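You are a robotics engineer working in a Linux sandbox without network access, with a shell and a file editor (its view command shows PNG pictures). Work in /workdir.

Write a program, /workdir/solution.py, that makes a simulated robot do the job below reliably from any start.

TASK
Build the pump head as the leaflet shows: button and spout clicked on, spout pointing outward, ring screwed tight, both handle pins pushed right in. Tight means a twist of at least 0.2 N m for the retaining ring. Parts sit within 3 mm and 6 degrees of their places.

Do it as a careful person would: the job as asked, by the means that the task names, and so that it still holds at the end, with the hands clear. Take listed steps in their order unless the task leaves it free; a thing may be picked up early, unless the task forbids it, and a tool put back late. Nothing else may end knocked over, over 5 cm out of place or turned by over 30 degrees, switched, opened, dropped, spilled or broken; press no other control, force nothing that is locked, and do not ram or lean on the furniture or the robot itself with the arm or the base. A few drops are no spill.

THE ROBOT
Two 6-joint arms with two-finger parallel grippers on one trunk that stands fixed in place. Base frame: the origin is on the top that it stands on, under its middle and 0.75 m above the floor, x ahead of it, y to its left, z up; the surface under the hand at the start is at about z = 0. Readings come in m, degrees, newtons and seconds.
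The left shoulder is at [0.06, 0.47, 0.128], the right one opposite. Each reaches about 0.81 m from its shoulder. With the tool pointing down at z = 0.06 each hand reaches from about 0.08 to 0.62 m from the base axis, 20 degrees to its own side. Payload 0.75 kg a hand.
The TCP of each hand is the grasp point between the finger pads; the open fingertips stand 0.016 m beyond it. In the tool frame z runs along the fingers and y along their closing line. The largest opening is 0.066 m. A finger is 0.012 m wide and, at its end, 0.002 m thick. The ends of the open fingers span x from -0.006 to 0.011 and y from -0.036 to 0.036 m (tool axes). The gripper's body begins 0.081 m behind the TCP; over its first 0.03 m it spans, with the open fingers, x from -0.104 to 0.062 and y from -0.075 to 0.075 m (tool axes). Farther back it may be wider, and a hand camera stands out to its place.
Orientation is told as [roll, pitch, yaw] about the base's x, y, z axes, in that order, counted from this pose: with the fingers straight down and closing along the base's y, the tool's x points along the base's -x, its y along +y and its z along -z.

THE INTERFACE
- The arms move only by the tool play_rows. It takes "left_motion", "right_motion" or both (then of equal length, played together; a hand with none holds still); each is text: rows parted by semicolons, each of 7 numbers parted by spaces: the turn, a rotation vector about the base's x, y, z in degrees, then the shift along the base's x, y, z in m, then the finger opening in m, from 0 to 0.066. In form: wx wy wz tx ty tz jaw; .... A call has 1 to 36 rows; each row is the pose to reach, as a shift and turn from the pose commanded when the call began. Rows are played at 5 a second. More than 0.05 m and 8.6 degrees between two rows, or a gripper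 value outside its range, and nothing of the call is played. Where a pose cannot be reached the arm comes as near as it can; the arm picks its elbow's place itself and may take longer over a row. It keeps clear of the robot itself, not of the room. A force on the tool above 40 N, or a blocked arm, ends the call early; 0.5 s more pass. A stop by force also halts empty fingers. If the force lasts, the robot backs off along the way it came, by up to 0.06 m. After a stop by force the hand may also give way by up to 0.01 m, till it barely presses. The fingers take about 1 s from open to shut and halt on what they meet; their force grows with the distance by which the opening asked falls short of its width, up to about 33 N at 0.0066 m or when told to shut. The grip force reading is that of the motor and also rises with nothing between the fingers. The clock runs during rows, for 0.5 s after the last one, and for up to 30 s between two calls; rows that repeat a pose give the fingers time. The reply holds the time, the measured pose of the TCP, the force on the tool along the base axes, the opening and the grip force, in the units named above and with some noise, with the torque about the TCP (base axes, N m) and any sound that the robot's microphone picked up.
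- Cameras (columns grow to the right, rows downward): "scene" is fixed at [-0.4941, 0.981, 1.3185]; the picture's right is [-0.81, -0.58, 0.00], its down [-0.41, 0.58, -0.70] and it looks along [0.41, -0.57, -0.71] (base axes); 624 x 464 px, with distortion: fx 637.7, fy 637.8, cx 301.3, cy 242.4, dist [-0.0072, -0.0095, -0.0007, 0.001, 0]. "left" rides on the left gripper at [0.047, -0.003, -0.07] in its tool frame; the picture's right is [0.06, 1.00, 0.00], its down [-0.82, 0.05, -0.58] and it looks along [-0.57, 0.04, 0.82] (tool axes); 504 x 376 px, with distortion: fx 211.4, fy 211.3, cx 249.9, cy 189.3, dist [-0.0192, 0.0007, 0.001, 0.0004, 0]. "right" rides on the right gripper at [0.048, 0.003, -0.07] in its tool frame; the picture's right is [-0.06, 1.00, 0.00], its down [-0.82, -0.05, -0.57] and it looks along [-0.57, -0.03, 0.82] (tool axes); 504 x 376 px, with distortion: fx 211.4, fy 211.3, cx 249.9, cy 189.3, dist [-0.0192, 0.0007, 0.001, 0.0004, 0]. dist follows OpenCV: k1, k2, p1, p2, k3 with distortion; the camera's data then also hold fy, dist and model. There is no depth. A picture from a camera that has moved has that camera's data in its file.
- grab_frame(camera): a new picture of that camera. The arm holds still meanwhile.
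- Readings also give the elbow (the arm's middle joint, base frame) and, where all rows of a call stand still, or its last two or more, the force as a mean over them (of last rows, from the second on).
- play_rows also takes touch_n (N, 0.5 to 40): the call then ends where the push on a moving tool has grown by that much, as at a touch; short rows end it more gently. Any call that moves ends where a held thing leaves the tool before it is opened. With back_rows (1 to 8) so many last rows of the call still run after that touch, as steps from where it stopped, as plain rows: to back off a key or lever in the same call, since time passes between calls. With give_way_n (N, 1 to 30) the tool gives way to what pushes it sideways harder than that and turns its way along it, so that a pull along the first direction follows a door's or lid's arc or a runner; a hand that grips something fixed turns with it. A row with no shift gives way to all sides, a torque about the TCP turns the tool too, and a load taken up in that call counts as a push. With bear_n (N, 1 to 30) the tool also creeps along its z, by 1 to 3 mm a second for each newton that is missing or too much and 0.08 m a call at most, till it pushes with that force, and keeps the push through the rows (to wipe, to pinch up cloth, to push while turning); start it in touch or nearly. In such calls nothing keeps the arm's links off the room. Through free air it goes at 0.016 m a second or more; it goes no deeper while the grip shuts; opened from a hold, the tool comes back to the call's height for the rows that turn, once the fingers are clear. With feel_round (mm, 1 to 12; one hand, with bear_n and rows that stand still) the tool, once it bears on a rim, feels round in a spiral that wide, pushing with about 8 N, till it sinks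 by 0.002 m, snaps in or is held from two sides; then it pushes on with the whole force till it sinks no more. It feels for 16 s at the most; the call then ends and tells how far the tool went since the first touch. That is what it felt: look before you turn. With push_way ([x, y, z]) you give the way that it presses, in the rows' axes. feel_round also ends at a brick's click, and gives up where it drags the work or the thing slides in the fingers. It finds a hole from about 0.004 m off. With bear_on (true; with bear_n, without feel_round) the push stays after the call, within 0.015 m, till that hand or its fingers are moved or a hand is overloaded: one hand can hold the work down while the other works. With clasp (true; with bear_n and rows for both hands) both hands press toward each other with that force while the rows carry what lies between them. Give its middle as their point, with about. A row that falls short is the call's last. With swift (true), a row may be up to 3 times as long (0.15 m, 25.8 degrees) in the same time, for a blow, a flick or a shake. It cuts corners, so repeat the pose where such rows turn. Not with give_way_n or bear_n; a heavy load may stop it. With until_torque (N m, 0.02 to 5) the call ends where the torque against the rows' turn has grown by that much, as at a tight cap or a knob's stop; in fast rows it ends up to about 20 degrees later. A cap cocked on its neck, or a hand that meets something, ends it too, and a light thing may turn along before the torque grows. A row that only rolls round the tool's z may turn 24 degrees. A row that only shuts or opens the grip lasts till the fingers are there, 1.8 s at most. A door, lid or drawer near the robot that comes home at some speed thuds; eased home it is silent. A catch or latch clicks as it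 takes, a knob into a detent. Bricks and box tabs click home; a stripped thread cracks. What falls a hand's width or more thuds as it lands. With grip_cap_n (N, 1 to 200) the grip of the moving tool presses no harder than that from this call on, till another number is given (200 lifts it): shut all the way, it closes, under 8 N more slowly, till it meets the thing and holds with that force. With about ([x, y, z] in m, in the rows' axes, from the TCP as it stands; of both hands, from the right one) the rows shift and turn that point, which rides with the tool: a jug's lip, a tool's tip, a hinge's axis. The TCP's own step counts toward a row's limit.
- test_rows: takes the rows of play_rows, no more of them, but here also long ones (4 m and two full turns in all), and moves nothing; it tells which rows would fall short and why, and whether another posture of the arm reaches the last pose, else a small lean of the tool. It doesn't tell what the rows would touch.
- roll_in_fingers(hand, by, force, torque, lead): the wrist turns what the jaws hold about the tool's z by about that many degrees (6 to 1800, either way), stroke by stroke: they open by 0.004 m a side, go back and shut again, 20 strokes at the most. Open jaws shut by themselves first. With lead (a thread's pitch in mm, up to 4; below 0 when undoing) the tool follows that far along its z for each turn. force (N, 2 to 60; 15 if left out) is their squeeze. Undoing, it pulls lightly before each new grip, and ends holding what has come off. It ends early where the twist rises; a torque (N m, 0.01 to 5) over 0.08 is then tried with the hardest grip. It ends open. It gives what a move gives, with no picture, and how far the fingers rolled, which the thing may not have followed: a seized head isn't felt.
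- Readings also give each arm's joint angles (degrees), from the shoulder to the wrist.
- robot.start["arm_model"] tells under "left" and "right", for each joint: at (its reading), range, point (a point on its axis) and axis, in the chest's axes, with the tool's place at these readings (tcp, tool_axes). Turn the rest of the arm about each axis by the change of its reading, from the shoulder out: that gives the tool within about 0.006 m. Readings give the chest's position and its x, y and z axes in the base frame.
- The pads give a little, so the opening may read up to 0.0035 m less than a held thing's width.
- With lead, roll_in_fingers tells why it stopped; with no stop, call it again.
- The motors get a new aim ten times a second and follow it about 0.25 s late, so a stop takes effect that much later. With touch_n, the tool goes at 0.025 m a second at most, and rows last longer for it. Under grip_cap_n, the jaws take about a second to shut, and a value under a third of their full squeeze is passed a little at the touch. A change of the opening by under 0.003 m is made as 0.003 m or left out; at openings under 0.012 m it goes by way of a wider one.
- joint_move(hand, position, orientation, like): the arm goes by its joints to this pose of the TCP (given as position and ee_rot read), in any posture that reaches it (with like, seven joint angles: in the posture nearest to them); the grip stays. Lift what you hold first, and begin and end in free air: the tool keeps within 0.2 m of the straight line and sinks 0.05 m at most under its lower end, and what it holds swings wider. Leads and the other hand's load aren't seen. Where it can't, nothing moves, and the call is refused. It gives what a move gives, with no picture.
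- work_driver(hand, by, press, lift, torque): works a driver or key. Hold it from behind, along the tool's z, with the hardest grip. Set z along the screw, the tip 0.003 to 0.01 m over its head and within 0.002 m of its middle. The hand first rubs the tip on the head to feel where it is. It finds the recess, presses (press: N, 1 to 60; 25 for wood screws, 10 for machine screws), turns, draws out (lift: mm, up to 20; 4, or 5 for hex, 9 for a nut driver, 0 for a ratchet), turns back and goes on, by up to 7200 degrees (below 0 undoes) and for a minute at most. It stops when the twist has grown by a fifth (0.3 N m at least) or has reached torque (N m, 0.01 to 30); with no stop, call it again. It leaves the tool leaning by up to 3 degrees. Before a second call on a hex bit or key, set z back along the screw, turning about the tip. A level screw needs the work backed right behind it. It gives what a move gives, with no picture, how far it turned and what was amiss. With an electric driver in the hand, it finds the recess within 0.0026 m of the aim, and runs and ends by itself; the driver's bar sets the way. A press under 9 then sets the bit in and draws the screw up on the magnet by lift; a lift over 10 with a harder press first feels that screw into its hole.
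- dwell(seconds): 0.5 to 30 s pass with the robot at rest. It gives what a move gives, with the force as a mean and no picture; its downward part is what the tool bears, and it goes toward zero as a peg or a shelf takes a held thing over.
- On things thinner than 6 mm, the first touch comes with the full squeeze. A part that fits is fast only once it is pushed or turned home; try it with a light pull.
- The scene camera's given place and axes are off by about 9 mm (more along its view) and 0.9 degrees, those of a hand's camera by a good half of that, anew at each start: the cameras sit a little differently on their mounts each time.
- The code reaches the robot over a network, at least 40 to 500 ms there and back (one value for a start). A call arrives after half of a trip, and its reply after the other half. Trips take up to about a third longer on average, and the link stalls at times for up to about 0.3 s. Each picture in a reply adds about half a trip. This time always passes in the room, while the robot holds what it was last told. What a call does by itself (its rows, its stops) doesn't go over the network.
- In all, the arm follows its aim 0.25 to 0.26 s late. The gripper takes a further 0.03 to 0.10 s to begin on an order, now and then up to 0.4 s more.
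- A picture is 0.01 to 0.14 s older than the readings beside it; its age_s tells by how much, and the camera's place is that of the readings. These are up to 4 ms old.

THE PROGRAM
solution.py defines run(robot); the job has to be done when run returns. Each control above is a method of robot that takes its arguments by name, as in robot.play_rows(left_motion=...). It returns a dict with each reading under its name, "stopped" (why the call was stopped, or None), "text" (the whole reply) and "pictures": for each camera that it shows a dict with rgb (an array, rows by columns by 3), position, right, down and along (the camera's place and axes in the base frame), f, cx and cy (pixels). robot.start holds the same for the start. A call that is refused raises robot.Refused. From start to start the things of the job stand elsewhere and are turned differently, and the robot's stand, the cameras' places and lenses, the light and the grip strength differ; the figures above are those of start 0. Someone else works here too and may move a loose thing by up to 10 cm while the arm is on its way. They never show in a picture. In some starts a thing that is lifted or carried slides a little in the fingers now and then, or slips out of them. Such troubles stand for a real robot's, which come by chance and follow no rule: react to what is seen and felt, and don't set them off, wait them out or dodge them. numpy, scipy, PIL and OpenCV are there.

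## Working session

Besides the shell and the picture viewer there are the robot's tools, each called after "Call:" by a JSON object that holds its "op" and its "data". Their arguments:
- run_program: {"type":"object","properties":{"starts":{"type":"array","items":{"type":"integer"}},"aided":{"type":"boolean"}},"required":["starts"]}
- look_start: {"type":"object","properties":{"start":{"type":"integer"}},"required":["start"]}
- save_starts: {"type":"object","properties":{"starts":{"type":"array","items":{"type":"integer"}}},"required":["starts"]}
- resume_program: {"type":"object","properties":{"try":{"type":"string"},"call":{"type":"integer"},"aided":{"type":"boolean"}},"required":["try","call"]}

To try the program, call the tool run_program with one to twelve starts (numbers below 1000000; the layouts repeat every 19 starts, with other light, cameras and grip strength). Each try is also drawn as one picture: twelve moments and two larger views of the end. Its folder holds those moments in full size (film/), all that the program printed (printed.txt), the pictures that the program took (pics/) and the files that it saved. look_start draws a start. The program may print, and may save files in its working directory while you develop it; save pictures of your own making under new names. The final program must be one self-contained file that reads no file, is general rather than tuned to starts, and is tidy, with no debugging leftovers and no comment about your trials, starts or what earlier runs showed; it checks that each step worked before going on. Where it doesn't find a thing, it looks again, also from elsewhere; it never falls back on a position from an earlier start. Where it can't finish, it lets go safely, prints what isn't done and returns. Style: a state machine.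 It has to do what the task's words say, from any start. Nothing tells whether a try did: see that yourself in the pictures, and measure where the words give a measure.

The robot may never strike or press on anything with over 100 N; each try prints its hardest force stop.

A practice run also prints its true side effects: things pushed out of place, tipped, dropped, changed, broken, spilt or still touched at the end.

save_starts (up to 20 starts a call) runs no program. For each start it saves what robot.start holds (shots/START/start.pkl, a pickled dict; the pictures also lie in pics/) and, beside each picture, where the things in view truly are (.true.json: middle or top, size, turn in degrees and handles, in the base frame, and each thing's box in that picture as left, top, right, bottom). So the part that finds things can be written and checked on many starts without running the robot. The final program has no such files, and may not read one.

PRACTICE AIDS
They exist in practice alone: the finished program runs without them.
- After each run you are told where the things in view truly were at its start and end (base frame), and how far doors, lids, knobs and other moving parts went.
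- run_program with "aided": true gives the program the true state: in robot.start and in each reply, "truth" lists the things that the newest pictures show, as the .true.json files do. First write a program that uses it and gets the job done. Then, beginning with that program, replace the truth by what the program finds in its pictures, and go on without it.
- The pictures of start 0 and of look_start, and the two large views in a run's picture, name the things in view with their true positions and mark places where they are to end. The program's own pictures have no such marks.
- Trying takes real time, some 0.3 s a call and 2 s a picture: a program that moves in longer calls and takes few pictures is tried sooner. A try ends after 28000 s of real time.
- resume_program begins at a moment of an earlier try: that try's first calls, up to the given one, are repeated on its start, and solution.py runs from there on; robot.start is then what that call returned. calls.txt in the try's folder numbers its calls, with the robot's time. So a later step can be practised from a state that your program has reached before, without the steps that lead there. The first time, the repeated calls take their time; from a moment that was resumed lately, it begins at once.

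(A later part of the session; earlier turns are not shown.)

```bash
cd /workdir; cat src/55_search.py src/60_kinematics.py src/65_eye.py
```

```text
# ------------------------------------------------------------------------------------ finding the parts

LAYERS = (4 + 8 * np.arange(7)) * MM
UPSIDE_DOWN, ON_SIDE = turn(EX, 180), turn(EY, 90)
RESTS = {                                                    # the ways in which each part can lie
    'tray': [np.eye(4)], 'housing': [np.eye(4)], 'handle': [np.eye(4)],
    'bellows': [np.eye(4), ON_SIDE, turn(EY, 156)], 'ring': [np.eye(4), UPSIDE_DOWN],
    'button': [np.eye(4), UPSIDE_DOWN], 'valve': [np.eye(4), UPSIDE_DOWN, turn(EY, 73), turn(EY, 99)],
    'pin': [ON_SIDE, turn(EY, 80), UPSIDE_DOWN], 'spout': [np.eye(4), turn(EX, 90), turn(EX, -90)],
    'spring': [np.eye(4), ON_SIDE],
}
CRADLES = {                                                  # where the tray is shaped to hold a part
    'pin': [shift(36, y, 16) @ turn(EX, 90) for y in (-46.5, 28.5)], 'valve': [shift(-35, -75, 9)],
    'spout': [shift(-12, 65, 10.5) @ turn(EZ, 180)], 'spring': [shift(-35, -10, 8)],
}
ROBOT = [(0, 0, 0.05), (0.045, 0.47, 0.105), (0.045, -0.47, 0.105)]   # its three feet: x, y, radius
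ROUND = {'valve', 'spring', 'bellows', 'button', 'ring', 'pin'}


class Thing(Node):
    """The tray or a part, where it was last seen."""

    def __init__(self, kind, M):
        super().__init__(M)
        self.kind, self.shape, self.score = kind, SHAPES[kind], 0.0

    def centre(self):
        return apply(self.value, self.shape.centre)

    def dots(self):
        return apply(self.value, self.shape.dots)

    def spun(self, degrees):
        """Its pose if it were turned about the upright through its middle."""
        return pose(p=self.centre()) @ turn(EZ, degrees) @ pose(p=-self.centre()) @ self.value

    def lowest(self):
        return apply(self.value, self.shape.corners)[:, 2].min()

    def resting(self, loose=10):
        """The tie that keeps it near where it is, and level on the mat if it stands there on a flat side."""
        level = pose(exp_turn(np.cross(self.value[:3, 2], EZ) * np.sign(self.value[2, 2]))) @ self.value
        level[:3, 3] = self.value[:3, 3]
        if abs(self.value[2, 2]) < 0.99 or self.kind == 'spout':
            return tie(self, self.value.copy(), [loose, loose, 4, 8, 8, 15])
        on_mat = self.lowest() < 4 * MM or self.shape.radius > 0.04
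        level[2, 3] -= apply(level, self.shape.corners)[:, 2].min() * on_mat
        return tie(self, level, [loose, loose, 0.7 if on_mat else 4, 0.4, 0.4, 15])


def cells(points):
    """The rows and columns of the plan's cells under some points."""
    index = np.round((points[..., :2] - PLAN[0, 0]) / CELL).astype(int)
    return tuple(np.moveaxis(np.clip(index, 0, np.array(PLAN.shape[:2]) - 1), -1, 0))


def disc(radius):
    return cv2.getStructuringElement(cv2.MORPH_ELLIPSE, (2 * int(radius / CELL) + 1,) * 2)


def footprint(thing):
    """1 in the plan's cells under a thing, else 0."""
    outline = cv2.convexHull(np.stack(cells(apply(thing.value, thing.shape.corners))[::-1], 1).astype(np.int32))
    return cv2.fillConvexPoly(np.zeros(PLAN.shape[:2], np.uint8), outline, 1)


def layers(views, paints, known, heights=LAYERS):
    """How well each cell of each layer suits each of the paints, by all views in which no known thing hides it."""
    total = np.zeros((len(heights),) + PLAN.shape[:2] + (len(paints) + 1,), np.float32)
    for view in views:
        C = inverse(view.camera.value)
        hiding = [t.shape.triangles(C @ t.value)[(t.shape.paint == PAINTS.index('white')) | (t.kind != 'tray')]
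                  for t in known]
        weight = view.beside(np.vstack([view.covers] + hiding)) * ramp(view.steepness(), 0.45, 1) ** 2
        image = np.dstack([view.paints()[..., paints] * weight[..., None], 255 * weight])
        for layer, height in zip(total, heights):
            layer += view.plan(image, height)
    return (total[..., :-1] + 3) / (total[..., -1:] + 10)


def open_ground(views, known):
    """1 in the cells that are not under the robot, the leaflet or anything else large and unknown."""
    blocked = (layers(views, [PAINTS.index('green')], [], [0])[0, ..., 0] < 0.5).astype(np.uint8)
    for thing in known:
        blocked &= 1 - footprint(thing)
    blocked = cv2.morphologyEx(blocked, cv2.MORPH_OPEN, np.ones((61, 61), np.uint8))
    for x, y, radius in ROBOT:
        blocked[np.hypot(*(PLAN - [x, y]).T).T < radius] = 1
    return 1 - blocked


def guesses(kind, views, known, allowed):
    """For each way to lie, the poses at which a part's paints best fill its shape and end at its outline."""
    shape = SHAPES[kind]
    paints, paint = np.unique(shape.paint[shape.dot_face], return_inverse=True)
    volume = layers(views, paints, known)
    steps = np.array(volume.strides) // volume.itemsize
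    likely = (volume[..., np.bincount(paint).argmax()] > 0.35).any(0).astype(np.uint8)
    places = cv2.dilate(likely, disc(0.04 if kind in ('handle', 'ring', 'spout') else 0.01)) & allowed
    stride = 4 if kind == 'tray' else 2 if shape.radius > 0.02 else 1
    rows, columns = np.array(np.nonzero(places[::stride, ::stride])) * stride
    raised = sum((footprint(t)[rows, columns] for t in known if t.kind == 'tray'), 0 * rows)
    spots = np.c_[PLAN[rows, columns], raised * 8 * MM]
    flat = np.c_[raised, rows, columns] @ steps[:3]
    for rest in RESTS[kind] if len(rows) else []:
        spins, poses, scores = 1 if kind in ROUND and abs(rest[2, 2]) > 0.99 else 24, [], []
        for yaw in np.arange(spins) * 360 / spins:
            M = turn(EZ, yaw) @ rest
            M[:3, 3] = -apply(M, shape.centre) * [1, 1, 0] - apply(M, shape.corners)[:, 2].min() * EZ
            inner = apply(M, shape.dots)
            halo = inner + 9 * MM * unit(shape.normals[shape.dot_face] @ M[:3, :3].T * [1, 1, 0])
            clear = shape.few[cKDTree(inner[:, :2]).query(halo[shape.few, :2])[0] > 7 * MM]
            filled = []
            for points, k in ((inner, shape.few), (halo, clear)):
                layer = np.abs(points[k, 2:] - LAYERS[:-1]).argmin(1)
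                offsets = np.c_[layer, np.round(points[k, :2] / CELL).astype(int), paint[k]] @ steps
                filled.append(volume.take(flat[:, None] + offsets, mode='clip').mean(1))
            poses.append(M)
            scores.append(filled[0] - 0.8 * filled[1])
        scores, yaws = np.array(scores), np.arange(spins) * 360 / spins
        for _ in range(6 if spins == 1 or shape.radius > 0.04 else 14):
            i, j = np.unravel_index(scores.argmax(), scores.shape)
            yield scores[i, j], pose(p=spots[j]) @ poses[i]
            alike = abs((yaws - yaws[i] + 180) % 360 - 180) < 25
            scores[np.ix_(alike, np.linalg.norm(spots - spots[j], axis=1) < 0.6 * shape.radius)] = -1


def find(kind, views, known, allowed):
    """The likeliest place of a part, tried against the pictures' edges; None if there is none."""
    free = allowed * np.prod([1 - footprint(t) for t in known if t.kind not in ('tray', 'handle')], 0, np.uint8)
    trials = [(0.2 * filling - 0.08 * (kind != 'spout' and abs(M[2, 2] - RESTS[kind][0][2, 2]) > 0.3), M)
              for filling, M in guesses(kind, views, known, free)]
    trials += [(0.15, tray.value @ M) for tray in known if tray.kind == 'tray' for M in CRADLES.get(kind, [])]
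    tried, fitted = [], []
    for liking, M in trials:
        thing = Thing(kind, M)
        sights = sights_of(thing, views, known)
        if sights and all(t.kind != kind or np.linalg.norm(t.centre() - thing.centre()) > 0.012 for t in known):
            shifts = grid((6, 1.5), (6, 1.5), (3 * (kind in ('pin', 'spout')), 3)) * MM
            tried.append((slide(sights, [M], shifts) + liking, liking, sights))
    for _, liking, sights in sorted(tried, key=lambda t: -t[0])[:6]:
        thing = sights[0].node
        tilt = angle(thing.value[:3, 2], EZ)
        adjust(sights, [thing.resting()])
        thing.score = mean_score(sights)
        odd = ramp(abs(thing.lowest() / MM - 5), 6.5, 12) + ramp(abs(angle(thing.value[:3, 2], EZ) - tilt), 12, 22)
        fitted.append((thing.score + liking - 0.3 * odd, thing))
        thing.notes = 0, fitted[-1][0]
    find.last = [t for _, t in sorted(fitted, key=lambda t: -t[0])]
    return max(fitted, key=lambda t: t[0])[1] if fitted else None


def fixed(node):
    return Node(node.value, free=False)


def sights_of(thing, views, others, most=4):
    """The sights of a thing in the nearest views that show it, followed by those of what may cover it there."""
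    def seen(view):
        uv = view.project(apply(inverse(view.camera.value), thing.dots()[thing.shape.few]))
        return sample(view.free, uv[None]).mean() / np.linalg.norm(view.camera.value[:3, 3] - thing.centre())

    views = sorted((view for view in views if seen(view) > 1), key=lambda view: -seen(view))[:most]
    near = [t for t in others if t is not thing and np.linalg.norm(t.centre() - thing.centre()) < 0.1 + t.shape.radius]
    return [Sight(view, t.shape, t, weight=float(t is thing), camera=fixed(view.camera))
            for t in [thing] + near for view in views]


def slide(sights, poses, shifts, blur=1.5):
    """Puts the first sight's node at the pose and shift that the edges support best; returns that support."""
    node, best = sights[0].node, (-1, None)
    for node.value in poses:
        support, count = np.zeros(len(shifts)), 10
        for sight, others in covering(sights):
            M, directions = sight.pose(), sight.trace(others, spacing=4)
            k = sight.trust == 1
            if k.any():
                edges = apply(M, sight.points[k]), directions[k] @ M[:3, :3].T
                support += k.sum() * sight.view.support(*edges, shifts @ sight.camera.value[:3, :3], blur)
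                count += k.sum()
        if support.max() / count > best[0]:
            best = support.max() / count, pose(p=shifts[support.argmax()]) @ node.value
    node.value = best[1]
    return best[0]


def bundle(views, things, reaches=(5, 3, 2)):
    """Fits the things, the cameras and the joints' errors to all views at once."""
    sights = []
    for view, thing in itertools.product(views, things):
        centre = apply(inverse(view.camera.value), thing.centre())
        if np.linalg.norm(centre) < 0.45 and angle(centre, EZ) < 62:
            sights.append(Sight(view, thing.shape, thing))
    eyes = dict.fromkeys(view.eye for view in views)
    ties = [view.eye.hold(view, [0.7, 0.7, 0.7, 0.12, 0.12, 0.12]) for view in views]
    ties += [eye.usual_errors() for eye in eyes] + [thing.resting(30) for thing in things]
    ties += [tie(eye.mount, eye.fingers_mount, [0.3, 0.3, 0.5, 0.25, 0.25, 0.25]) for eye in eyes]
    adjust(sights, ties, reaches)
    return mean_score(sights)
# ----------------------------------------------------------------------------------------- kinematics

SIDES = {'left': 1, 'right': -1}
SHOULDER = np.array([0.06, 0.47, 0.128])
UPPER_ARM, UPPER_BEND, FOREARM, HAND = 0.3059, 11.23 * DEG, 0.3, 0.1997
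LOWEST = np.array([-60, -60, 20, -100, 12, -168]) * DEG
HIGHEST = np.array([75.3, 66, 160, 100, 122, 168]) * DEG     # the first joint is held up by the robot's body
DOWN = pose(np.diag([-1.0, 1.0, -1.0]))


def about_y(a):
    c, s = np.cos(a), np.sin(a)
    return np.array([[c, 0, s], [0, 1, 0], [-s, 0, c]])


def about_z(a):
    c, s = np.cos(a), np.sin(a)
    return np.array([[c, -s, 0], [s, c, 0], [0, 0, 1]])


def forward(side, q):
    """The tool's pose at the joint angles q."""
    swing = about_z(-side * q[0])
    fore = swing @ about_y(q[1] + q[2])
    R = fore @ about_z(-side * q[3]) @ about_y(q[4]) @ about_z(-side * q[5])
    elbow = SHOULDER * [1, side, 1] + UPPER_ARM * swing @ about_y(q[1] + UPPER_BEND)[:, 2]
    return pose(R, elbow + FOREARM * fore[:, 2] + HAND * R[:, 2])


def backward(side, M):
    """The joint angles for one or many tool poses, the elbow up and the wrist bent down; NaN if out of reach."""
    x, y, z = (M[..., :3, 3] - HAND * M[..., :3, 2] - SHOULDER * [1, side, 1]).T
    cos = (x * x + y * y + z * z - UPPER_ARM ** 2 - FOREARM ** 2) / (2 * UPPER_ARM * FOREARM)
    swing, bend = np.arctan2(y, x), np.arccos(np.where(abs(cos) < 1, cos, np.nan))
    lift = np.arctan2(np.hypot(x, y), z) - np.arctan2(FOREARM * np.sin(bend), UPPER_ARM + FOREARM * cos)
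    s, c, S, C = np.sin(swing), np.cos(swing), np.sin(lift + bend), np.cos(lift + bend)
    W = np.einsum('ij...,...jk->ik...', [[c * C, s * C, -S], [-s, c, 0 * s], [c * S, s * S, C]], M[..., :3, :3])
    return np.array([-side * swing, lift - UPPER_BEND, bend + UPPER_BEND, -side * np.arctan2(W[1, 2], W[0, 2]),
                     np.arccos(np.clip(W[2, 2], -1, 1)), -side * np.arctan2(W[2, 1], -W[2, 0])]).T


def levers(q):
    """How hard gravity loads the shoulder, the elbow, the forearm's roll and the wrist; 1 is about the most."""
    q = q.T
    upper, fore = np.sin(q[1] + UPPER_BEND), q[1] + q[2]
    hand = np.sin(fore) * np.cos(q[4]) + np.cos(fore) * np.sin(q[4]) * np.cos(q[3])
    elbow = 0.8 * np.sin(fore) + 0.2 * hand
    roll = -np.sin(fore) * np.sin(q[4]) * np.sin(q[3])
    wrist = np.sin(fore) * np.cos(q[4]) * np.cos(q[3]) + np.cos(fore) * np.sin(q[4])
    return np.array([0 * roll, 0.6 * upper + 0.45 * elbow, elbow, roll, wrist, 0 * roll]).T


def polar(side, swing, reach, height, twist=0, lean=0):
    """A tool pose told from the shoulder: swung toward the middle, leaning outward, twisted about itself."""
    outward = pose(p=SHOULDER * [1, side, 0]) @ turn(EZ, -side * swing) @ shift(reach, 0, height)
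    return outward @ turn(EY, -lean) @ turn(EZ, side * twist) @ DOWN


def jacobian(side, q, point=np.eye(4)):
    """How a pose that rides with the tool moves with each joint."""
    M = forward(side, q) @ point
    return np.array([gap(forward(side, q + step) @ point, M) / 1e-6 for step in np.eye(6) * 1e-6]).T
# ---------------------------------------------------------------------------------------- calibration

def read_pose(reading, name):
    R = Rotation.from_euler('xyz', reading[name + '_ee_rot'], degrees=True).as_matrix()
    return pose(R @ DOWN[:3, :3], reading[name + '_position'])


class Eye:
    """A hand camera with what is known of its mount and of how far its arm's joints are off their readings."""

    def __init__(self, name, start):
        self.name, self.side = name, SIDES[name]
        self.given_mount = inverse(read_pose(start, name)) @ camera_pose(start['pictures'][name])
        self.mount, self.fingers_mount = Node(self.given_mount), self.given_mount
        self.errors = Numbers(np.zeros(10))

    def true_joints(self, q):
        return q + self.errors.value[:6] + np.r_[0, self.errors.value[6:], 0] * levers(q)

    def tool(self, q):
        """Where the tool truly is at the joint readings q."""
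        return forward(self.side, self.true_joints(q))

    def view(self, picture, opening):
        view = View(picture)
        view.eye, view.opening = self, opening
        view.q = backward(self.side, camera_pose(picture) @ inverse(self.given_mount))
        view.camera = Node(self.camera(view.q))
        self.cover(view)
        return view

    def camera(self, q):
        return self.tool(q) @ self.mount.value

    def cover(self, view):
        view.cover(np.vstack([s.shape.triangles(s.pose()) for s in self.finger_sights(view)]))

    def finger_sights(self, view):
        def slim_part(points, contour):
            x, y, z = points.T / MM
            return contour & ((z > -32) | (z > -50) & (x < -10) & (abs(y) < 9))
        return [Sight(view, shape, WORLD, shift(y=side * view.opening / 2), camera=self.mount, choose=slim_part)
                for side, shape in FINGERS.items()]

    def find_mount(self, views):
        """Finds how the camera sits on the hand from the fingers' outlines."""
        sights = [sight for view in views for sight in self.finger_sights(view)]
        for view in views:
            view.cover(np.zeros((0, 3, 3)))
        shifts, support = grid((13, 1), (13, 1), (13, 1.5)) * MM, 0
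        for sight in sights:
            M, directions = sight.pose(), sight.trace([], spacing=6)
            k = sight.trust > 0
            support += sight.view.support(apply(M, sight.points[k]), directions[k] @ M[:3, :3].T, shifts, 2)
        self.mount.value = self.mount.value @ pose(p=-shifts[support.argmax()])
        adjust(sights, [tie(self.mount, self.given_mount, [5, 5, 5, 0.35, 0.35, 0.35])])
        self.fingers_mount = self.mount.value
        for view in views:
            self.cover(view)
        return mean_score(sights)

    def hold(self, view, sigma):
        """The tie that keeps a view's camera near where the arm's joints put it."""
        def misses():
            return gap(view.camera.value @ inverse(self.mount.value), self.tool(view.q)) / (UNITS * sigma)
        return Tie([view.camera, self.errors, self.mount], misses)

    def usual_errors(self):
        return Tie([self.errors], lambda: self.errors.value / DEG / [1, 1, 1, 2.5, 1.8, 2.5, 0.4, 0.4, 0.3, 0.3])


def landmarks(views, reach, half=9):
    """Spots that look alike in the plans of two views: the views' numbers, the rays, how alike, whether bare mat."""
    size, found = half + reach, []
    plans = [view.plan(hues(view.tones()) * np.float32([0.4, 1.5, 1]), 0) for view in views]
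    seen = [view.plan(view.free * (view.steepness() > 0.5), 0) for view in views]
    whole = [cv2.erode(mask, np.ones((2 * half - 3,) * 2, np.uint8)) for mask in seen]
    for i, plan in enumerate(plans):
        corner = sum(cv2.cornerMinEigenVal(channel, 11) for channel in cv2.split(plan)) * whole[i]
        peaks = (corner == cv2.dilate(corner, np.ones((13, 13)))) & (corner > 0)
        for r, c in np.argwhere(peaks[size:-size, size:-size]) + size:
            patch = plan[r - half:r + half + 1, c - half:c + half + 1]
            for j in (j for j in range(i + 1, len(views)) if seen[j][r, c]):
                around = plans[j][r - size:r + size + 1, c - size:c + size + 1]
                _, alike, _, (dc, dr) = cv2.minMaxLoc(cv2.matchTemplate(around, patch, cv2.TM_CCOEFF_NORMED))
                r2, c2 = r + dr - reach, c + dc - reach
                if alike > 0.7 and 0 < min(dr, dc) and max(dr, dc) < 2 * reach and whole[j][r2, c2]:
                    ends = (i, PLAN[r, c]), (j, PLAN[r2, c2])
                    rays = [apply(inverse(views[k].camera.value), [*at, 0]) for k, at in ends]
                    found.append(((i, j), rays, alike, patch[..., 1].min() > 1.5 * MAT))
    return [np.array(column) for column in zip(*found)]


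def line_up(views):
    """Finds the joints' errors: they have to bring each landmark to one place in all views."""
    eyes = list(dict.fromkeys(view.eye for view in views))

    def misses():
        cameras = np.array([view.eye.camera(view.q) for view in views])[which] / MM
        slope = np.einsum('nkij,nkj->nki', cameras[..., :3, :3], rays)
        slope = slope[..., :2] / slope[..., 2:]
        places = cameras[..., :2, 3] + slope * (np.where(bare, 0, 11)[:, None, None] - cameras[..., 2, 3:])
        apart, parallax = places[:, 0] - places[:, 1], np.where(bare, 0, 4)[:, None] * (slope[:, 0] - slope[:, 1])
        rise = -np.sum(apart * parallax, 1) / (np.sum(parallax ** 2, 1) + 1)
        return np.c_[apart + rise[:, None] * parallax, rise]

    for reach, widths in ((28, (50, 35, 25, 18, 12, 9, 6)), (9, (8, 5, 3, 3))):
        which, rays, alike, bare = landmarks(views, reach)
        for width in widths:
            weights = np.sqrt(ramp(alike, 0.6, 0.9)) / (1 + np.sum(misses() ** 2, 1) / width ** 2) / min(width, 6)
            ties = [Tie([eye.errors for eye in eyes], lambda: (misses() * weights[:, None]).ravel())]
            solve([(t.nodes, t.slopes(), t.misses(), 1) for t in ties + [eye.usual_errors() for eye in eyes]])
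        for view in views:
            view.camera.value = view.eye.camera(view.q)
    return np.sum(np.linalg.norm(misses(), axis=1) < 3), len(which)
```

```bash
cd /workdir; cat src/70_arm.py src/75_grips.py src/80_bench.py
```

```text
# ------------------------------------------------------------------------------------------- the arms

OPEN = 66
STIFFNESS = np.array([165, 265, 280, 52, 120, 20])            # N m for each radian that a joint is held back
JOINT_SETS = [3, 4, 5], [0, 3, 4, 5], [0, 2, 3, 4, 5], [0, 1, 3, 4, 5], [0, 1, 2, 3, 4, 5]   # the finest first


class Trouble(Exception):
    """A step did not go as it should."""


class Lost(Trouble):
    """A thing is not where it was thought to be."""

    def __init__(self, thing):
        super().__init__(f'the {thing.kind} is not where it was')
        thing.lost = True


class Arm(Eye):
    """A soft arm. Its joints rest below their aim and stick, so each aim has to lead its joint."""

    def __init__(self, robot, name):
        super().__init__(name, robot.start)
        self.robot, self.other = robot, None
        self.load = self.grip = None                         # the thing in the hand and the grip on it
        self.taken = self.held = None                        # the grip's site in the tool's frame, when last sure and now
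        self.asked, self.aim, self.clicks = OPEN, None, 0
        self.read(robot.start)

    def read(self, reply):
        self.q = backward(self.side, read_pose(reply, self.name))
        self.opening = reply[self.name + '_gripper_width'] / MM
        self.force = np.array(reply.get(self.name + '_mean force') or reply[self.name + '_contact_force'])
        self.torque = np.array(reply[self.name + '_torque'])

    def pose(self):
        return self.tool(self.q)

    def point(self):
        """The load's pose in the tool's frame."""
        return self.held @ inverse(self.grip.site)

    def dots(self):
        """Dots on the hand and its load."""
        dots = apply(self.pose(), hand_dots(round(self.opening)))
        return np.vstack([dots, apply(self.pose() @ self.point(), self.load.shape.dots[::5])]) if self.load else dots

    def look(self, camera=None):
        """A new view, from where the joints put the camera or from where it is known to be."""
        view = self.view(self.robot.grab_frame(camera=self.name)['pictures'][self.name], self.opening)
        view.camera = camera or view.camera
        beside = hand(round(self.other.opening)).triangles(inverse(view.camera.value) @ self.other.pose())
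        view.cover(np.vstack([view.covers, beside]))
        return view

    # ---- reach

    def readings(self, M):
        """The joint readings at which the tool truly stands at one or many poses, and their room in degrees."""
        q = backward(self.side, M)
        q = 2 * q - self.true_joints(q)
        return q, np.minimum(q - LOWEST, HIGHEST - q) / DEG

    def joints(self, M):
        q, room = self.readings(M)
        return q if (room > 0).all() else None

    def strain(self, M):
        """How awkward one or many poses are, from 0 up; endless if out of reach."""
        q, room = self.readings(M)
        near_ends = ramp(room, np.array([4, 5, 35, 30, 15, 25]), 0) @ [2, 1, 3, 1, 1, 1]
        return np.where((room > [1, 1, 12, 2, 2, 2]).all(-1), near_ends + 0.5 * levers(q)[..., 1], np.inf)

    # ---- orders

    def lead(self, q, way):
        """How far the aim has to lie from q to move each joint one way (-1 or 1), or to leave it at rest (0)."""
        load = levers(q)
        sag = np.array([0, 0.16, 0, 0, 0, 0]) + load * [0, 1.7, 0.47, 0.31, 0.16, 0]
        stick = np.array([0.13, 0.47, 0.38, 0.13, 0.2, 0.14]) + abs(load) * [0, 0.94, 0, 0, 0, 0]
        return (way * stick - sag) * DEG

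    def home(self, q):
        """Goes to some joint readings by an absolute order, after which the aim is known exactly."""
        aim = q + self.lead(q, 0)
        M = forward(self.side, aim)
        angles = Rotation.from_matrix(M[:3, :3] @ DOWN[:3, :3]).as_euler('xyz', degrees=True)
        self.note(self.robot.joint_move(hand=self.name, position=M[:3, 3].tolist(), orientation=angles.tolist()), aim)

    def rows(self, aims):
        start = forward(self.side, self.aim)
        steps = [gap(forward(self.side, q), start) for q in aims]
        return ';'.join('%.4f %.4f %.4f %.6f %.6f %.6f %.4f' % (*d[3:] / DEG, *d[:3], self.asked * MM) for d in steps)

    def play(self, aims, opening=None, others=None, **options):
        """Sends the aims as rows of one call, with the other arm's if there are any."""
        self.asked = self.asked if opening is None else min(opening, OPEN)
        orders = {self: aims, self.other: others} if others else {self: aims}
        reply = self.robot.play_rows(**{arm.name + '_motion': arm.rows(a) for arm, a in orders.items()}, **options)
        self.other.read(reply)
        for arm, a in orders.items():
            arm.note(reply, a[-1])
        self.clicks += len(re.findall('snap|click', reply['text']))
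        if self.load and ('left the tool' in str(reply['stopped']) or self.opening < 0.4 * self.grip.width):
            raise Lost(self.drop())
        if reply['stopped']:
            raise Trouble(f"the {self.name} arm was stopped: {reply['stopped']}")

    def note(self, reply, aim):
        self.read(reply)
        if reply['stopped']:
            self.aim = self.q.copy()
        elif re.search('out of reach|f[ae]ll short', reply['text']):
            self.aim = self.q + self.lead(self.q, 0)
        else:
            self.aim = np.array(aim)

    def drop(self):
        """Notes that the load has left the hand, and where; returns it."""
        thing, self.load = self.load, None
        thing.value = self.pose() @ self.point()
        return thing

    # ---- moves

    def step(self, change, rows=1):
        """Moves the joints by a small change and leaves them at rest."""
        q, way = self.q, ways(change)
        aims = [q + change * k / rows + self.lead(q, way) for k in [*range(rows + 1), rows, rows]]
        self.play(aims + [q + change + self.lead(q, 0)])

    def settle(self, goal, tolerance, point=np.eye(4), tries=8):
        """Steps till a pose that rides with the tool is at the goal, within a tolerance along the goal's axes."""
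        scale = np.kron(np.eye(2), goal[:3, :3].T) / (UNITS * tolerance)[:, None]
        extra = np.zeros(6)
        for _ in range(tries):
            miss = scale @ gap(goal, self.pose() @ point)
            if abs(miss).max() < 1:
                return
            slopes = scale @ jacobian(self.side, self.true_joints(self.q), point)
            for joints in JOINT_SETS:
                change = np.zeros(6)
                change[joints] = np.linalg.lstsq(slopes[:, joints], miss, rcond=None)[0]
                if abs(miss - slopes @ change).max() < 0.75:
                    break
            if abs(change).max() > 12 * DEG:
                raise Trouble(f'the {self.name} arm is far from its goal')
            before = self.q
            self.step(change + extra * ways(change), 1 + int(abs(change).max() / (2 * DEG)))
            stuck = (change != 0) & (abs(self.q - before) < 0.04 * DEG)
            extra = np.where(stuck, np.minimum(extra + 0.07 * DEG, 0.3 * DEG), 0)

    def follow(self, path, opening=None, **options):
        """Plays a path of joint readings and leaves the joints at rest."""
        path = np.array([self.q, *path])
        way = ways(np.diff(path, axis=0))
        aims = [q + self.lead(q, w) for q, w in zip([*path, path[-1], path[-1]], [way[0], *way, way[-1], 0])]
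        for part in np.array_split(aims, (len(aims) + 13) // 14):
            self.play(part, opening, **options)

    def swing(self, *corners, opening=None):
        """Goes through some joint readings, from each to the next on the shortest way of the joints."""
        self.follow(joint_path([self.q, *corners]), opening, swift=True)

    def line(self, M, opening=None, speed=15):
        """Goes to the pose M on a straight line, by up to speed mm a row."""
        start = self.pose()
        d = gap(M, start)
        rows = int(1.3 * max(np.linalg.norm(d[:3]) / MM / speed, np.linalg.norm(d[3:]) / DEG / 5)) + 1
        path, room = self.readings(np.array([nudge(start, d * f) for f in eased(rows)]))
        if not (room > -0.8).all():
            raise Trouble(f'the {self.name} arm cannot reach there')
        self.follow(path, opening)

    def pushing(self, force, point):
        """Aims that build up a force (N, base axes) at a pose that rides with the tool, and keep it a while."""
        q, slopes = self.q, jacobian(self.side, self.true_joints(self.q), point)
        way = ways(np.linalg.solve(slopes, np.r_[unit(force) * 2 * MM, 0, 0, 0]))
        return [q + self.lead(q, way) + slopes[:3].T @ force / STIFFNESS * min(1, k / 5) for k in range(8)]

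    def easing(self):
        """Aims that take all push off the tool."""
        return list(np.linspace(self.aim, self.q + self.lead(self.q, 0), 4)[1:])

    def fingers(self, opening):
        """Moves the fingers alone."""
        self.play([self.aim] * 3, opening)


def ways(change):
    return np.clip(change / (0.02 * DEG), -1, 1)


def joint_path(corners):
    """The rows of joint readings on a way through some corners, slower at each of them."""
    path = []
    for a, b in zip(corners, corners[1:]):
        turned = np.abs(b - a) / DEG
        if turned.max() > 0.01:
            rows = int(max(turned @ [0.21, 0.21, 0.17, 0.08, 0.08, 0], turned.sum() / 11)) + 2
            path += [a + (b - a) * f for f in eased(rows)]
    return path or corners[-1:]


def eased(n):
    """n fractions of a way, with a soft start and a soft end."""
    t = np.arange(1, n + 1) / n
    return t - 0.6 * np.sin(2 * np.pi * t) / (2 * np.pi)
# ---------------------------------------------------------------------------------------------- grips

PAD_X, TIP_Z = 2.5, 16                                       # the middle and the end of the pads in the tool's frame
SPINS = np.arange(0, 360, 15)
LEANS = [0, 10, -10, 20, -20]
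PITCHES = LEANS + [s * a for a in range(30, 181, 15) for s in (1, -1)]
ACROSS = [s * (90 + a) for a in (0, 12, -12, 25, -25) for s in (1, -1)]


class Grip:
    """A way to take a part: the pads close on a site whose z is a cylinder's axis, and reach past it by a depth."""

    def __init__(self, site, width, depth, spin, pitch):
        self.site, self.width = site @ turn(EZ, spin), width
        self.held = shift(PAD_X, 0, TIP_Z - depth) @ inverse(turn(EY, pitch) @ DOWN)     # the site in the tool's frame
        self.tool = self.site @ inverse(self.held)                                       # the tool in the part's frame


def grips(site, width, depth, spins=SPINS, pitches=LEANS):
    return [Grip(site, width, depth, spin, pitch) for spin in spins for pitch in pitches]


GRIPS = {
    'housing': grips(shift(z=50), 53.6, 3.5),
    'pump': grips(shift(z=60), 59.8, 6),
    'valve': grips(shift(z=29), 9.8, 4, pitches=PITCHES),
    'spring': grips(shift(z=29), 23, 4, pitches=PITCHES),
    'bellows': grips(shift(z=42.5), 11, 3.3) + grips(shift(z=28), 47.8, 5, pitches=PITCHES[3:]),
    'button': grips(shift(z=11), 40, 5, pitches=PITCHES),
    'ring': grips(shift(z=11), 59.8, 6, pitches=PITCHES),
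    'handle': grips(shift(-69.9, 0, 8), 12.6, 4.5, spins=(90, 270)),
    'pin': grips(shift(z=30.5), 12.6, 4, pitches=ACROSS + [180, 135, -135]),
    'spout': grips(shift(z=27), 16.8, 5, spins=(0, 180))
             + sum((grips(shift(x, 0, 26.8) @ ON_SIDE, 8.6, 3, np.arange(0, 360, 5), (90, -90)) for x in (19, 27)), []),
}


def box_gap(points, box):
    return np.maximum(box[0] - points, points - box[1]).max(1)


def box_corners(box):
    return np.array(list(itertools.product(*box.T)))


def clearance(M, dots, shut, opened, load=None):
    """How many mm the hand at pose M, its fingers between two openings, keeps from the mat and from some dots."""
    boxes = [*HAND_BOXES] + ([] if load is None else [load])
    tips = box_corners(np.array([(-2, -opened / 2 - 2, TIP_Z), (8, opened / 2 + 2, TIP_Z)]))
    least = apply(M, np.vstack([tips, *map(box_corners, boxes)]) * MM)[:, 2].min() / MM
    points = apply(inverse(M), dots) / MM
    x, y, back = points[:, 0], abs(points[:, 1]), TIP_Z - points[:, 2]
    fingers = np.max([-back, back - 97, 0.94 * (-2 - 0.36 * back - x), x - 8 - 0.2 * back,
                      0.92 * (y - opened / 2 - 2 - 0.43 * back), shut / 2 + 0.1 * back - y], 0)
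    return min(gaps.min(initial=least) for gaps in [fingers] + [box_gap(points, box) for box in boxes])


def strain(arm, M):
    """How awkward a pose is for an arm, from 0 up; None if it is out of reach."""
    q = arm.joints(M)
    if q is None:
        return None
    room = np.minimum(q - LOWEST, HIGHEST - q) / DEG
    near_ends = ramp(room, np.array([3, 5, 35, 30, 15, 25]), 0) @ [1, 1, 3, 1, 1, 1]
    return near_ends + 0.5 * levers(q)[1]
# ------------------------------------------------------------------------------------------ the bench

SURVEY = [(0, 220, 200, -120, 15), (15, 200, 240, -30, -10), (40, 280, 240, 0, -10), (70, 440, 240, -30, -10),
          (65, 420, 220, 50, 0), (40, 360, 220, -70, 10), (25, 250, 200, 100, 15)]
PARK = 5, 240, 240
LARGE = ['tray', 'housing', 'handle', 'ring', 'button', 'bellows']
SMALL = ['valve', 'pin', 'pin', 'spout', 'spring']


class Lost(Trouble):
    """A thing is not where it was thought to be."""

    def __init__(self, thing):
        super().__init__(f'the {thing.kind} is not where it was')
        self.thing = thing


class Bench:
    """The two arms and the things before them."""

    def __init__(self, robot):
        self.robot, self.things, self.fitted = robot, [], {}
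        self.arms = left, right = [Arm(robot, name) for name in SIDES]
        left.other, right.other = right, left
        self.ground, self.scenery = np.ones(PLAN.shape[:2], np.uint8), np.zeros((0, 3))

    def thing(self, kind):
        return next(t for t in self.things if t.kind == kind)

    def standing(self):
        return [t for t in self.things if all(t is not arm.load for arm in self.arms)]

    def join(self, thing, seat):
        """Counts a part as one with the housing from now on."""
        self.things.remove(thing)
        self.fitted[thing] = seat
        visible = [(t.shape, M) for t, M in self.fitted.items() if t.kind not in ('valve', 'spring')]
        self.thing('housing').shape = SHAPES['housing'].joined(visible)

    def obstacles(self, near=None, but=None):
        """Dots on all that a hand has to keep clear of; dense only about one place, if one is given."""
        dots = np.vstack([t.dots() for t in self.standing() if t is not but] + [self.scenery[:0]])
        if near is None:
            return np.vstack([dots[::5], self.scenery])
        away = np.linalg.norm(dots[:, :2] - near[:2], axis=1)
        scenery = self.scenery[np.linalg.norm(self.scenery[:, :2] - near[:2], axis=1) < 0.3]
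        return np.vstack([dots[away < 0.07], dots[(away >= 0.07) & (away < 0.3)][::8], scenery])

    # ---- looking

    def survey(self):
        """Looks the bench over with both hand cameras, finds how the arms are off and where the things lie."""
        views = []
        for arm in self.arms:
            arm.home(arm.joints(polar(arm.side, *PARK)))
        for arm in self.arms:
            own = [arm.view(self.robot.start['pictures'][arm.name], OPEN)]
            for place in SURVEY:
                arm.swing(arm.joints(polar(arm.side, *place)))
                own.append(arm.look())
            arm.swing(arm.joints(polar(arm.side, *PARK)))
            arm.find_mount(own)
            views += own
        line_up(views)
        self.views = views
        self.things = []
        for kinds, reaches in ((LARGE, (6, 4, 3)), (SMALL, (3, 2))):
            for kind in kinds:
                thing = find(kind, views, self.things, cv2.erode(self.ground, disc(0.01)))
                self.things += [thing] if thing else []
                if kind == 'tray':
                    self.ground = open_ground(views, self.things)
            bundle(views, self.things, reaches)
        self.ground = open_ground(views, self.things)
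        self.scenery = scenery(self.ground)

    def fit(self, thing, views, reach=12, turns=(0, -6, 6, -12, 12)):
        """Fits a thing to some views near where it was; raises Lost if it is not there."""
        for arm in self.arms:
            if arm.load and arm.load is not thing:
                arm.load.value = arm.pose() @ arm.point()
        before, sights = thing.value, sights_of(thing, views, self.things)
        if sights and reach:
            upright = thing.kind in ROUND and abs(before[2, 2]) > 0.9
            slide(sights, [thing.spun(a) for a in turns[:1 if upright else None]],
                  grid((reach, 1), (reach, 1), (0, 1)) * MM)
        if sights:
            adjust(sights, [thing.resting()], (4, 2, 2))
        thing.score, thing.paint = mean_score(sights), painted(sights)
        if thing.score < 0.22 or thing.paint < 0.35:
            thing.value = before
            raise Lost(thing)

    def fit_load(self, arm, view):
        """Finds how the load sits in the fingers; raises Lost if it is not there."""
        thing, held = arm.load, Node(arm.taken)
        sights = [Sight(view, thing.shape, held, inverse(arm.site), 0.3, fixed(arm.mount))]
        adjust(sights, [tie(held, arm.taken, [0.7, 0.3, 0.7, 1, 1.5, 1.5])], (4, 2, 2))
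        steady = mean_score(sights), painted(sights), held.value
        slide(sights, [nudge(arm.taken, np.r_[0, 0, 0, EY * a * DEG]) for a in range(-24, 25, 6)],
              grid((6, 1), (0, 1), (6, 1)) * MM)
        adjust(sights, [tie(held, arm.taken, [1.5, 0.3, 1.5, 1, 10, 3])], (4, 2, 2))
        slid = mean_score(sights), painted(sights), held.value
        if slid[0] > steady[0] + 0.05:
            arm.taken = held.value
        thing.score, thing.paint, arm.held = slid if arm.taken is held.value else steady
        thing.value = arm.pose() @ arm.point()
        if thing.paint < 0.35:
            raise Lost(thing)

    # ---- moving

    def load_box(self, arm):
        if arm.load:
            corners = apply(arm.point(), arm.load.shape.corners) / MM
            return np.array([corners.min(0), corners.max(0)])

    def travel(self, arm, M, opening=None):
        """Takes the hand to a pose, no higher over the things on its way than it has to go."""
        goal, load = arm.joints(M), self.load_box(arm)
        dots = np.vstack([self.obstacles(), arm.other.dots()])
        if goal is None:
            raise Trouble(f'the {arm.name} arm cannot reach there')
        widths = min(arm.opening, opening or OPEN), max(arm.opening, opening or 0)

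        def room(q):
            return clearance(arm.tool(q), dots, *widths, load)

        needed = min(14, room(arm.q) - 1, room(goal) - 1)
        for height in (0, 60, 80, 100, 120, 145, 170, 210, 260):
            corners = [raised(arm, arm.pose(), height), raised(arm, M, height), goal]
            if all(q is not None for q in corners):
                path = joint_path([arm.q] + corners)
                if all(room(q) >= needed and room((q + r) / 2) >= needed for q, r in zip(path, [arm.q] + path)):
                    return arm.swing(*corners, opening=opening)
        raise Trouble(f'the {arm.name} arm finds no clear way')

    def park(self, arm):
        M = polar(arm.side, *PARK)
        if distance(arm.pose(), M) > 40:
            self.travel(arm, M)


def painted(sights):
    """How well the pictures show a shape's paints where it should be in view, from 0 to 1."""
    found = [np.zeros(1)]
    for sight, others in covering(sights):
        shape, M, view = sight.shape, sight.pose(), sight.view
        points = apply(M, shape.dots[shape.few])
        seen = view.shows(points, [shape.triangles(M)] + others)
        columns, rows = view.project(points[seen]).round().astype(int).T
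        found.append(view.paints()[rows, columns, shape.paint[shape.dot_face[shape.few[seen]]]] / 255)
    return np.concatenate(found).mean()


def raised(arm, M, height):
    """The joint readings for the pose M lifted to a height in mm, leaning outward if it has to; else None."""
    outward = unit((M[:3, 3] - SHOULDER * [1, arm.side, 1]) * [1, 1, 0])
    for lean in (0, 8, 16, 25, 35):
        q = arm.joints(nudge(M, np.r_[EZ * max(0, height * MM - M[2, 3]), np.cross(outward, EZ) * lean * DEG]))
        if q is not None:
            return q


def scenery(ground):
    """Dots on the robot's column and on a slope, as steep as the leaflet, that rises over all unknown ground."""
    depth = cv2.distanceTransform(1 - ground, cv2.DIST_L2, 3)[::5, ::5] * CELL
    k = (depth > 0) & (depth < 0.15) & (PLAN[::5, ::5, 0] > -0.08)
    column = [(*at[:2], z) for at in circle(ROBOT[0][2], 16) for z in np.arange(0, 0.4, 0.015)]
    return np.vstack([np.c_[PLAN[::5, ::5][k], 0.02 + 1.5 * depth[k]], column])
```

```bash
cd /workdir; cat src/85_hands.py src/88_fitting.py; echo ------; cat solution.py; echo -----; cat dev/exp.py dev/spy.py dev/ed.py
```

```text
# ------------------------------------------------------------------------------- taking and setting down

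def wide(grip):
    """The opening with which a grip is approached."""
    return min(OPEN, grip.width + 12)


class Hands(Bench):
    """Plans and makes the moves with which things are taken, carried and set down."""

    def cost(self, arm, M, grip, dots, opened):
        """How awkward and how cramped a grip is with the tool at pose M; None if it will not do."""
        awkward = strain(arm, M)
        if awkward is not None:
            room = clearance(M, dots, grip.width, opened)
            return awkward + (angle(M[:3, 2], -EZ) / 25) ** 2 + 2 * ramp(room, 7, 0) ** 2 if room > 0.3 else None

    def takings(self, thing):
        """The ways to take a thing where it lies, easiest first: cost, arm and grip."""
        dots = self.obstacles(thing.centre(), thing)
        options = [(self.cost(arm, thing.value @ grip.tool, grip, dots, wide(grip)), arm, grip)
                   for grip in self.grips(thing) if (thing.value @ grip.tool)[2, 2] < -0.6 for arm in self.arms]
        return sorted((option for option in options if option[0] is not None), key=lambda option: option[0])

    def grips(self, thing):
        ringed = thing.kind == 'housing' and any(t.kind == 'ring' for t in self.fitted)
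        return GRIPS['pump' if ringed else thing.kind]

    def plan(self, thing, goals, takings):
        """The easiest way to bring a thing to one of some poses with one grip: cost, arm, grip and goal; or None."""
        dots, best = self.obstacles(apply(goals[0], thing.shape.centre), thing), None
        for first, arm, grip in takings:
            for goal in goals if best is None or first < best[0] else []:
                M = goal @ grip.tool
                second = self.cost(arm, M, grip, dots, grip.width + 4) if M[2, 2] < -0.6 else None
                if second is not None and (best is None or first + 2 * second < best[0]):
                    best = first + 2 * second, arm, grip, goal
        return best

    def take(self, arm, thing, grip):
        """Looks at a thing from close by, closes the fingers on it and checks that they hold it."""
        self.park(arm.other)
        views, opened = [], wide(grip)
        for back, reach in ((shift(12, 0, -50), 25), (shift(z=-22), 4)):
            M = thing.value @ grip.tool @ back
            arm.line(M) if views else self.travel(arm, M, opened)
            views.append(arm.look())
            self.fit(thing, views, reach)
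            self.square(arm, thing, grip, M)
        arm.settle(thing.value @ grip.tool @ shift(z=-14), [1.2, 1, 3, 2, 2, 3], tries=3)
        arm.line(thing.value @ grip.tool, speed=5)
        arm.settle(thing.value @ grip.tool, [1, 1, 0.8, 2, 2, 3], tries=4)
        arm.grip(0)
        if abs(arm.opening + 1.5 - grip.width) > 3.5:
            width = arm.opening
            arm.grip(opened)
            arm.line(arm.pose() @ shift(z=-40))
            raise Trouble(f'the fingers closed to {width:.1f} mm on the {thing.kind}')
        miss = gap(inverse(arm.pose()) @ thing.value @ grip.site, grip.held)
        arm.load, arm.site = thing, grip.site
        arm.taken = arm.held = nudge(grip.held, miss * [1, 0, 1, 0, 1, 0])
        arm.line(shift(z=22) @ arm.pose(), speed=6)
        self.fit_load(arm, arm.look())

    def square(self, arm, thing, grip, M):
        """Turns a round thing's pose about its own axis, which no picture can tell, to suit the tool's pose M."""
        if thing.kind in ROUND:
            thing.value = thing.value @ turn(EZ, gap(inverse(thing.value) @ M, grip.tool)[5] / DEG)

    def let_go(self, arm, wider=8):
        """Opens the fingers and draws them back from the load."""
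        arm.load.value = arm.pose() @ arm.point()
        arm.load = None
        arm.grip(min(OPEN, arm.opening + 1.5 + wider))
        arm.line(arm.pose() @ shift(z=-30), speed=8)

    def set_down(self, arm, goal):
        """Stands the load on the mat."""
        self.travel(arm, shift(z=18) @ goal @ inverse(arm.point()))
        self.fit_load(arm, arm.look())
        arm.line(shift(z=-1.5) @ goal @ inverse(arm.point()), speed=4)
        self.let_go(arm)
# ------------------------------------------------------------------------- watching with the other hand

LOOKOUTS = [(turn(EZ, around) @ turn(EY, tilt) @ shift(z=away) @ turn(EZ, roll) @ DOWN @ turn(EY, 15) @ shift(-47, 0, 70),
             away) for around in range(0, 360, 20) for tilt in (30, 42, 54, 66) for away in (140, 165, 200, 250)
            for roll in (0, 35, -35, 180, 145, -145)]


class Watch(Hands):
    """While one hand fits a part, the other looks on from the side."""

    def lookout_for(self, arm, goal):
        """The pose from which the other hand best sees the housing and the load, when that is at the goal."""
        M, housing, load = goal @ inverse(arm.point()), self.thing('housing'), arm.load.shape
        target = apply(goal, load.centre * [0, 0, 0.5])
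        around = housing.dots()[np.linalg.norm(housing.dots() - target, axis=1) < 0.02 + load.radius]
        marks = np.vstack([apply(goal, load.dots[load.few]), around[np.linspace(0, len(around) - 1, 140).astype(int)]])
        covers = np.vstack([hand(round(arm.opening)).triangles(M), load.triangles(goal),
                            housing.shape.triangles(housing.value)])
        dots = np.vstack([self.obstacles(target)] + [apply(shift(z=z) @ M, hand_dots(OPEN)) for z in (-25, 10, 45)])
        options, best = [], (np.inf, None)
        for offset, away in LOOKOUTS:
            W = pose(p=target) @ offset
            camera = apply(W, arm.other.mount.value[:3, 3])
            awkward = strain(arm.other, W)
            if awkward is not None:
                options.append((0.3 * awkward + np.log(away / (0.4 + abs(unit(camera - target) @ M[:3, 1]))), W, camera))
        for cost, W, camera in sorted(options, key=lambda option: option[0]):
            if cost < best[0] and clearance(W, dots, OPEN, OPEN) > 12:
                seen = (~hidden(marks - camera, covers - camera)).reshape(2, -1).mean(1)
                cost -= 0.7 * np.log(np.clip(seen / 0.35, 0.01, 1)).sum()
                best = min(best, (cost, W), key=lambda option: option[0])
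        if best[1] is None:
            raise Trouble(f'the {arm.other.name} hand finds no place to look on')
        return best[1]

    def post(self, arm, seat):
        """Posts the other hand to watch the load go to a pose in the housing's frame."""
        housing = self.thing('housing')
        self.travel(arm.other, self.lookout_for(arm, housing.value @ seat), OPEN)
        view = arm.other.look()
        self.fit(housing, [view], 20)
        self.lookout = view.camera

    def agree(self, arm):
        """Shifts what the watching hand has seen to where the working hand sees it."""
        housing, view = self.thing('housing'), arm.look()
        before = housing.value
        self.fit_load(arm, view)
        self.fit(housing, [view], 10, turns=[0])
        change = pose(p=housing.value[:3, 3] - before[:3, 3])
        housing.value, self.lookout.value = change @ before, change @ self.lookout.value

    def watch(self, arm, reach=3):
        """Finds the load and the housing in the pictures of both hands at once."""
        housing, own, far = self.thing('housing'), arm.look(), arm.other.look(self.lookout)
        self.fit_load(arm, own)
        site, cameras = Node(arm.pose() @ arm.held), {own: fixed(own.camera), far: self.lookout}
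        pump = [Sight(view, housing.shape, housing, camera=camera) for view, camera in cameras.items()]
        load = [Sight(view, arm.load.shape, site, inverse(arm.site), 0, camera) for view, camera in cameras.items()]
        slide(pump + load, [housing.spun(a * reach) for a in (0, -1, 1)], grid((reach, 1), (reach, 1), (0, 1)) * MM)
        load[0].weight, load[1].weight = 0.3, 1
        adjust(pump + load, [housing.resting(), tie(site, arm.held, [1, 0.4, 1, 1.5, 4, 2], Node(arm.pose(), False)),
                             tie(self.lookout, arm.other.camera(far.q), [3, 3, 3, 0.7, 0.7, 0.7])], (4, 3, 2))
        arm.taken = arm.held = inverse(arm.pose()) @ site.value
        arm.load.value = arm.pose() @ arm.point()
        self.scores = [s.score for s in pump + load]
        return own, far

    def off(self, arm, seat):
        """How far the load is from a pose in the housing's frame, in mm and degrees along that pose's axes."""
        return gap(inverse(self.thing('housing').value @ seat) @ arm.pose() @ arm.point(), np.eye(4)) / UNITS

    def offer(self, arm, seat, tolerance):
        """Holds the load at a pose in the housing's frame, till the pictures agree."""
        for _ in range(4):
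            arm.settle(self.thing('housing').value @ seat, tolerance, arm.point())
            self.watch(arm)
            if (abs(self.off(arm, seat)) < 1.3 * np.array(tolerance)).all():
                return
------
import sys; sys.path.insert(0,'/workdir/dev')
from exp import *
def pressing(self, force, point, rows=4):
    q, slopes = self.q, jacobian(self.side, self.true_joints(self.q), point)
    twist = slopes[:3].T @ force
    way = self.ways(np.linalg.solve(slopes, np.r_[unit(force) * 2 * MM, 0, 0, 0]))
    return [q + self.lead(q, way) + twist / STIFFNESS * min(1, k / rows) for k in range(rows + 3)]
TIP_CORNERS = np.array([(x, y, 16) for x in (-1.9, 7.9) for y in (-2, 2)])
POSTURES=[turn(EZ,a)@turn(EY,l)@turn(EZ,s)@DOWN for a in range(0,360,15) for l in (0,15,30,40,50) for s in range(0,360,45)]
def fingertip(arm,at,n,dots):
    options=[]
    for R in POSTURES:
        if -R[:3,2]@n>0.48:
            w=np.exp(-TIP_CORNERS@R[:3,:3].T@n-np.max(-TIP_CORNERS@R[:3,:3].T@n)); tip=shift(*(w@TIP_CORNERS/w.sum()))
            M=pose(p=at)@R@inverse(tip); c=strain(arm,M)
            if c is not None: options.append((c+(angle(R[:3,2],-n)/60)**2+(angle(R[:3,2],-EZ)/40)**2+abs(R[:3,1]@n),M,tip))
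    for c,M,tip in sorted(options,key=lambda o:o[0]):
        if clearance(pose(p=n*5*MM)@M,dots,0,0)>2.5: return c,inverse(pose(p=at))@M,tip
def run(robot):
    robot=Spy(robot); b=restore(robot,f'030_start{here()}','pin_in'); h=b.thing('housing'); arm=[a for a in b.arms if a.load][0]; th=arm.load; seat=b.seat
    b.let_go(arm); b.join(th,seat@shift(z=2.6))
    def at(s,y): return apply(h.value,[0,s*y*MM,0.0353])
    sides={arm.other:(1,54),arm:(-1,67.6)}
    for a,(s,y) in sides.items():
        c,R,a.tip=fingertip(a,at(s,y),s*h.value[:3,1],np.vstack([b.obstacles(at(s,y))]+[a.other.dots()]*(a is arm))); print(c,R[:3,2],R[:3,0],a.tip[:3,3]/MM)
        b.travel(a,pose(p=at(s,y+20))@R@shift(z=-15),40); v=a.look(); b.fit(h,[v],6,[0,-2,2]); snap(b,v,a.name,2); print(a.name,h.score,a.q/DEG)
        a.line(pose(p=at(s,y+6))@R,0); a.settle(pose(p=at(s,y+3))@R,[1,1,1,3,3,3]); a.goal=pose(p=at(s,y-0.5))@R
    for a in sides: a.line(a.goal,speed=2)
    save(b,'pinch')
    for F in (5,10,14,18,22,26):
        aims={a:pressing(a,-F*s*h.value[:3,1],a.tip) for a,(s,y) in sides.items()}
        r=robot.play_rows(**{a.name+'_motion':a.rows(x,0) for a,x in aims.items()})
        for a,x in aims.items(): a.note(r,x[-1])
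        d=distance(*[a.pose()@a.tip for a in sides]); f=[a.force for a in sides]
        for a in sides: a.rest()
        v=arm.look(); p,H=true(robot,'handle pin'),true(robot,'housing')
        print(F,'%.1f'%d,*f,sounds(r),'rest %.1f'%distance(*[a.pose()@a.tip for a in sides]),p[:1],H[:1])
    for a,(s,y) in sides.items(): a.line(pose(p=s*h.value[:3,1]*0.01)@a.pose()@shift(0,0,-25),40); v=a.look(); b.fit(h,[v],8); snap(b,v,a.name+'_end',2)
    print(true(robot,'handle pin'),true(robot,'housing')); save(b,'pin1')
-----
"Dev only: checkpoints and reports for experiments."
import sys,time,io,os,glob; from core import *; from spy import *; import core
class P(pickle.Pickler):
    def persistent_id(s,o): return 'robot' if isinstance(o,Spy) else 'world' if o is WORLD else None
class U(pickle.Unpickler):
    def persistent_load(s,k): return s.robot if k=='robot' else WORLD
    def find_class(s,m,n): return TOP[0] if m=='core' and n in('Fitter','Watch','Hands','Bench','Job') else super().find_class(m,n)
TOP=[[c for c in vars(core).values() if isinstance(c,type) and issubclass(c,Bench)][-1]]
def save(b,tag):
    with open(f'state_{tag}.pkl','wb') as f: P(f).dump((b.robot.n,b))
    open("marks.txt","a").write(f"{tag} {b.robot.n}\n")
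def restore(robot,run,tag):
    u=U(open(f'/workdir/runs/{run}/state_{tag}.pkl','rb')); u.robot=robot; n,b=u.load()
    if robot: robot.n=n
    for t in b.things+list(getattr(b,'fitted',[])): t.shape=SHAPES[t.kind]
    if not hasattr(b,'seats') and b.fitted:
        t=list(b.fitted)[-1]; b.things.append(t); b.join(t,b.fitted[t])
    if hasattr(b,'seats'):
        b.fitted={}
        for t,M in b.seats.items(): b.join(t,M)
        del b.seats
        for a in b.arms:
            if isinstance(a.held,Node): a.held=a.held.value
    return b
def true(robot,name):
    return [(t['centre'],t['yaw'],t['tilt'],t['foot_top_z']) for t in robot.truth or [] if name in t['name']]
def snap(b,views,name,z=2):
    from lay import draw
    items=[(t.shape,t.value) for t in b.things]
    cv2.imwrite(f'{name}.png',np.hstack([draw(v,items,z) for v in (views if isinstance(views,(list,tuple)) else [views])]))
def rel(robot,name):
    a=true(robot,name); h=true(robot,'housing')
    return (((np.array(a[0][0][:2])-h[0][0][:2])/MM).round().tolist(), a[0][2], a[0][3]) if a and h else (a,h)
NAME=dict(valve='valve',spring='spring',bellows='bellows',button='pump button',ring='retaining',spout='spout',handle='carrying',pin='pin')
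def sounds(r): return [l for l in r['text'].split('\n') if not l.startswith(('left_','right_','chest','clock','left joints','right joints'))]
def here(): return os.getcwd().split('start')[-1]
"Dev only: wraps the robot, logging all calls."
import pickle,time,numpy as np
np.set_printoptions(precision=2,suppress=True,linewidth=200)
class Spy:
    def __init__(s,robot,n=0): s.robot=robot; s.start=robot.start; s.Refused=robot.Refused; s.n=n; s.log=open('calls.pkl','wb'); s.truth=robot.start.get('truth'); s.last=robot.start
    def __getattr__(s,name):
        def call(**k):
            s.n+=1; r=getattr(s.robot,name)(**k)
            if r.get('truth'): s.truth=r['truth']
            s.last=r; pickle.dump((s.n,name,k,r),s.log); s.log.flush(); return r
        return call
def calls(run):
    f=open(f'/workdir/runs/{run}/calls.pkl','rb')
    while True:
        try: yield pickle.load(f)
        except EOFError: return
def sub(f,*pairs):
    f='/workdir/src/'+f; s=open(f).read()
    for a,b in pairs:
        assert a in s,(f,a); s=s.replace(a,b)
    open(f,'w').write(s)
def cut(f,a,b,new):
    "replaces from a up to (not including) b"
    f='/workdir/src/'+f; s=open(f).read(); i=s.index(a); j=s.index(b,i) if b else len(s); open(f,'w').write(s[:i]+new+s[j:])
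```

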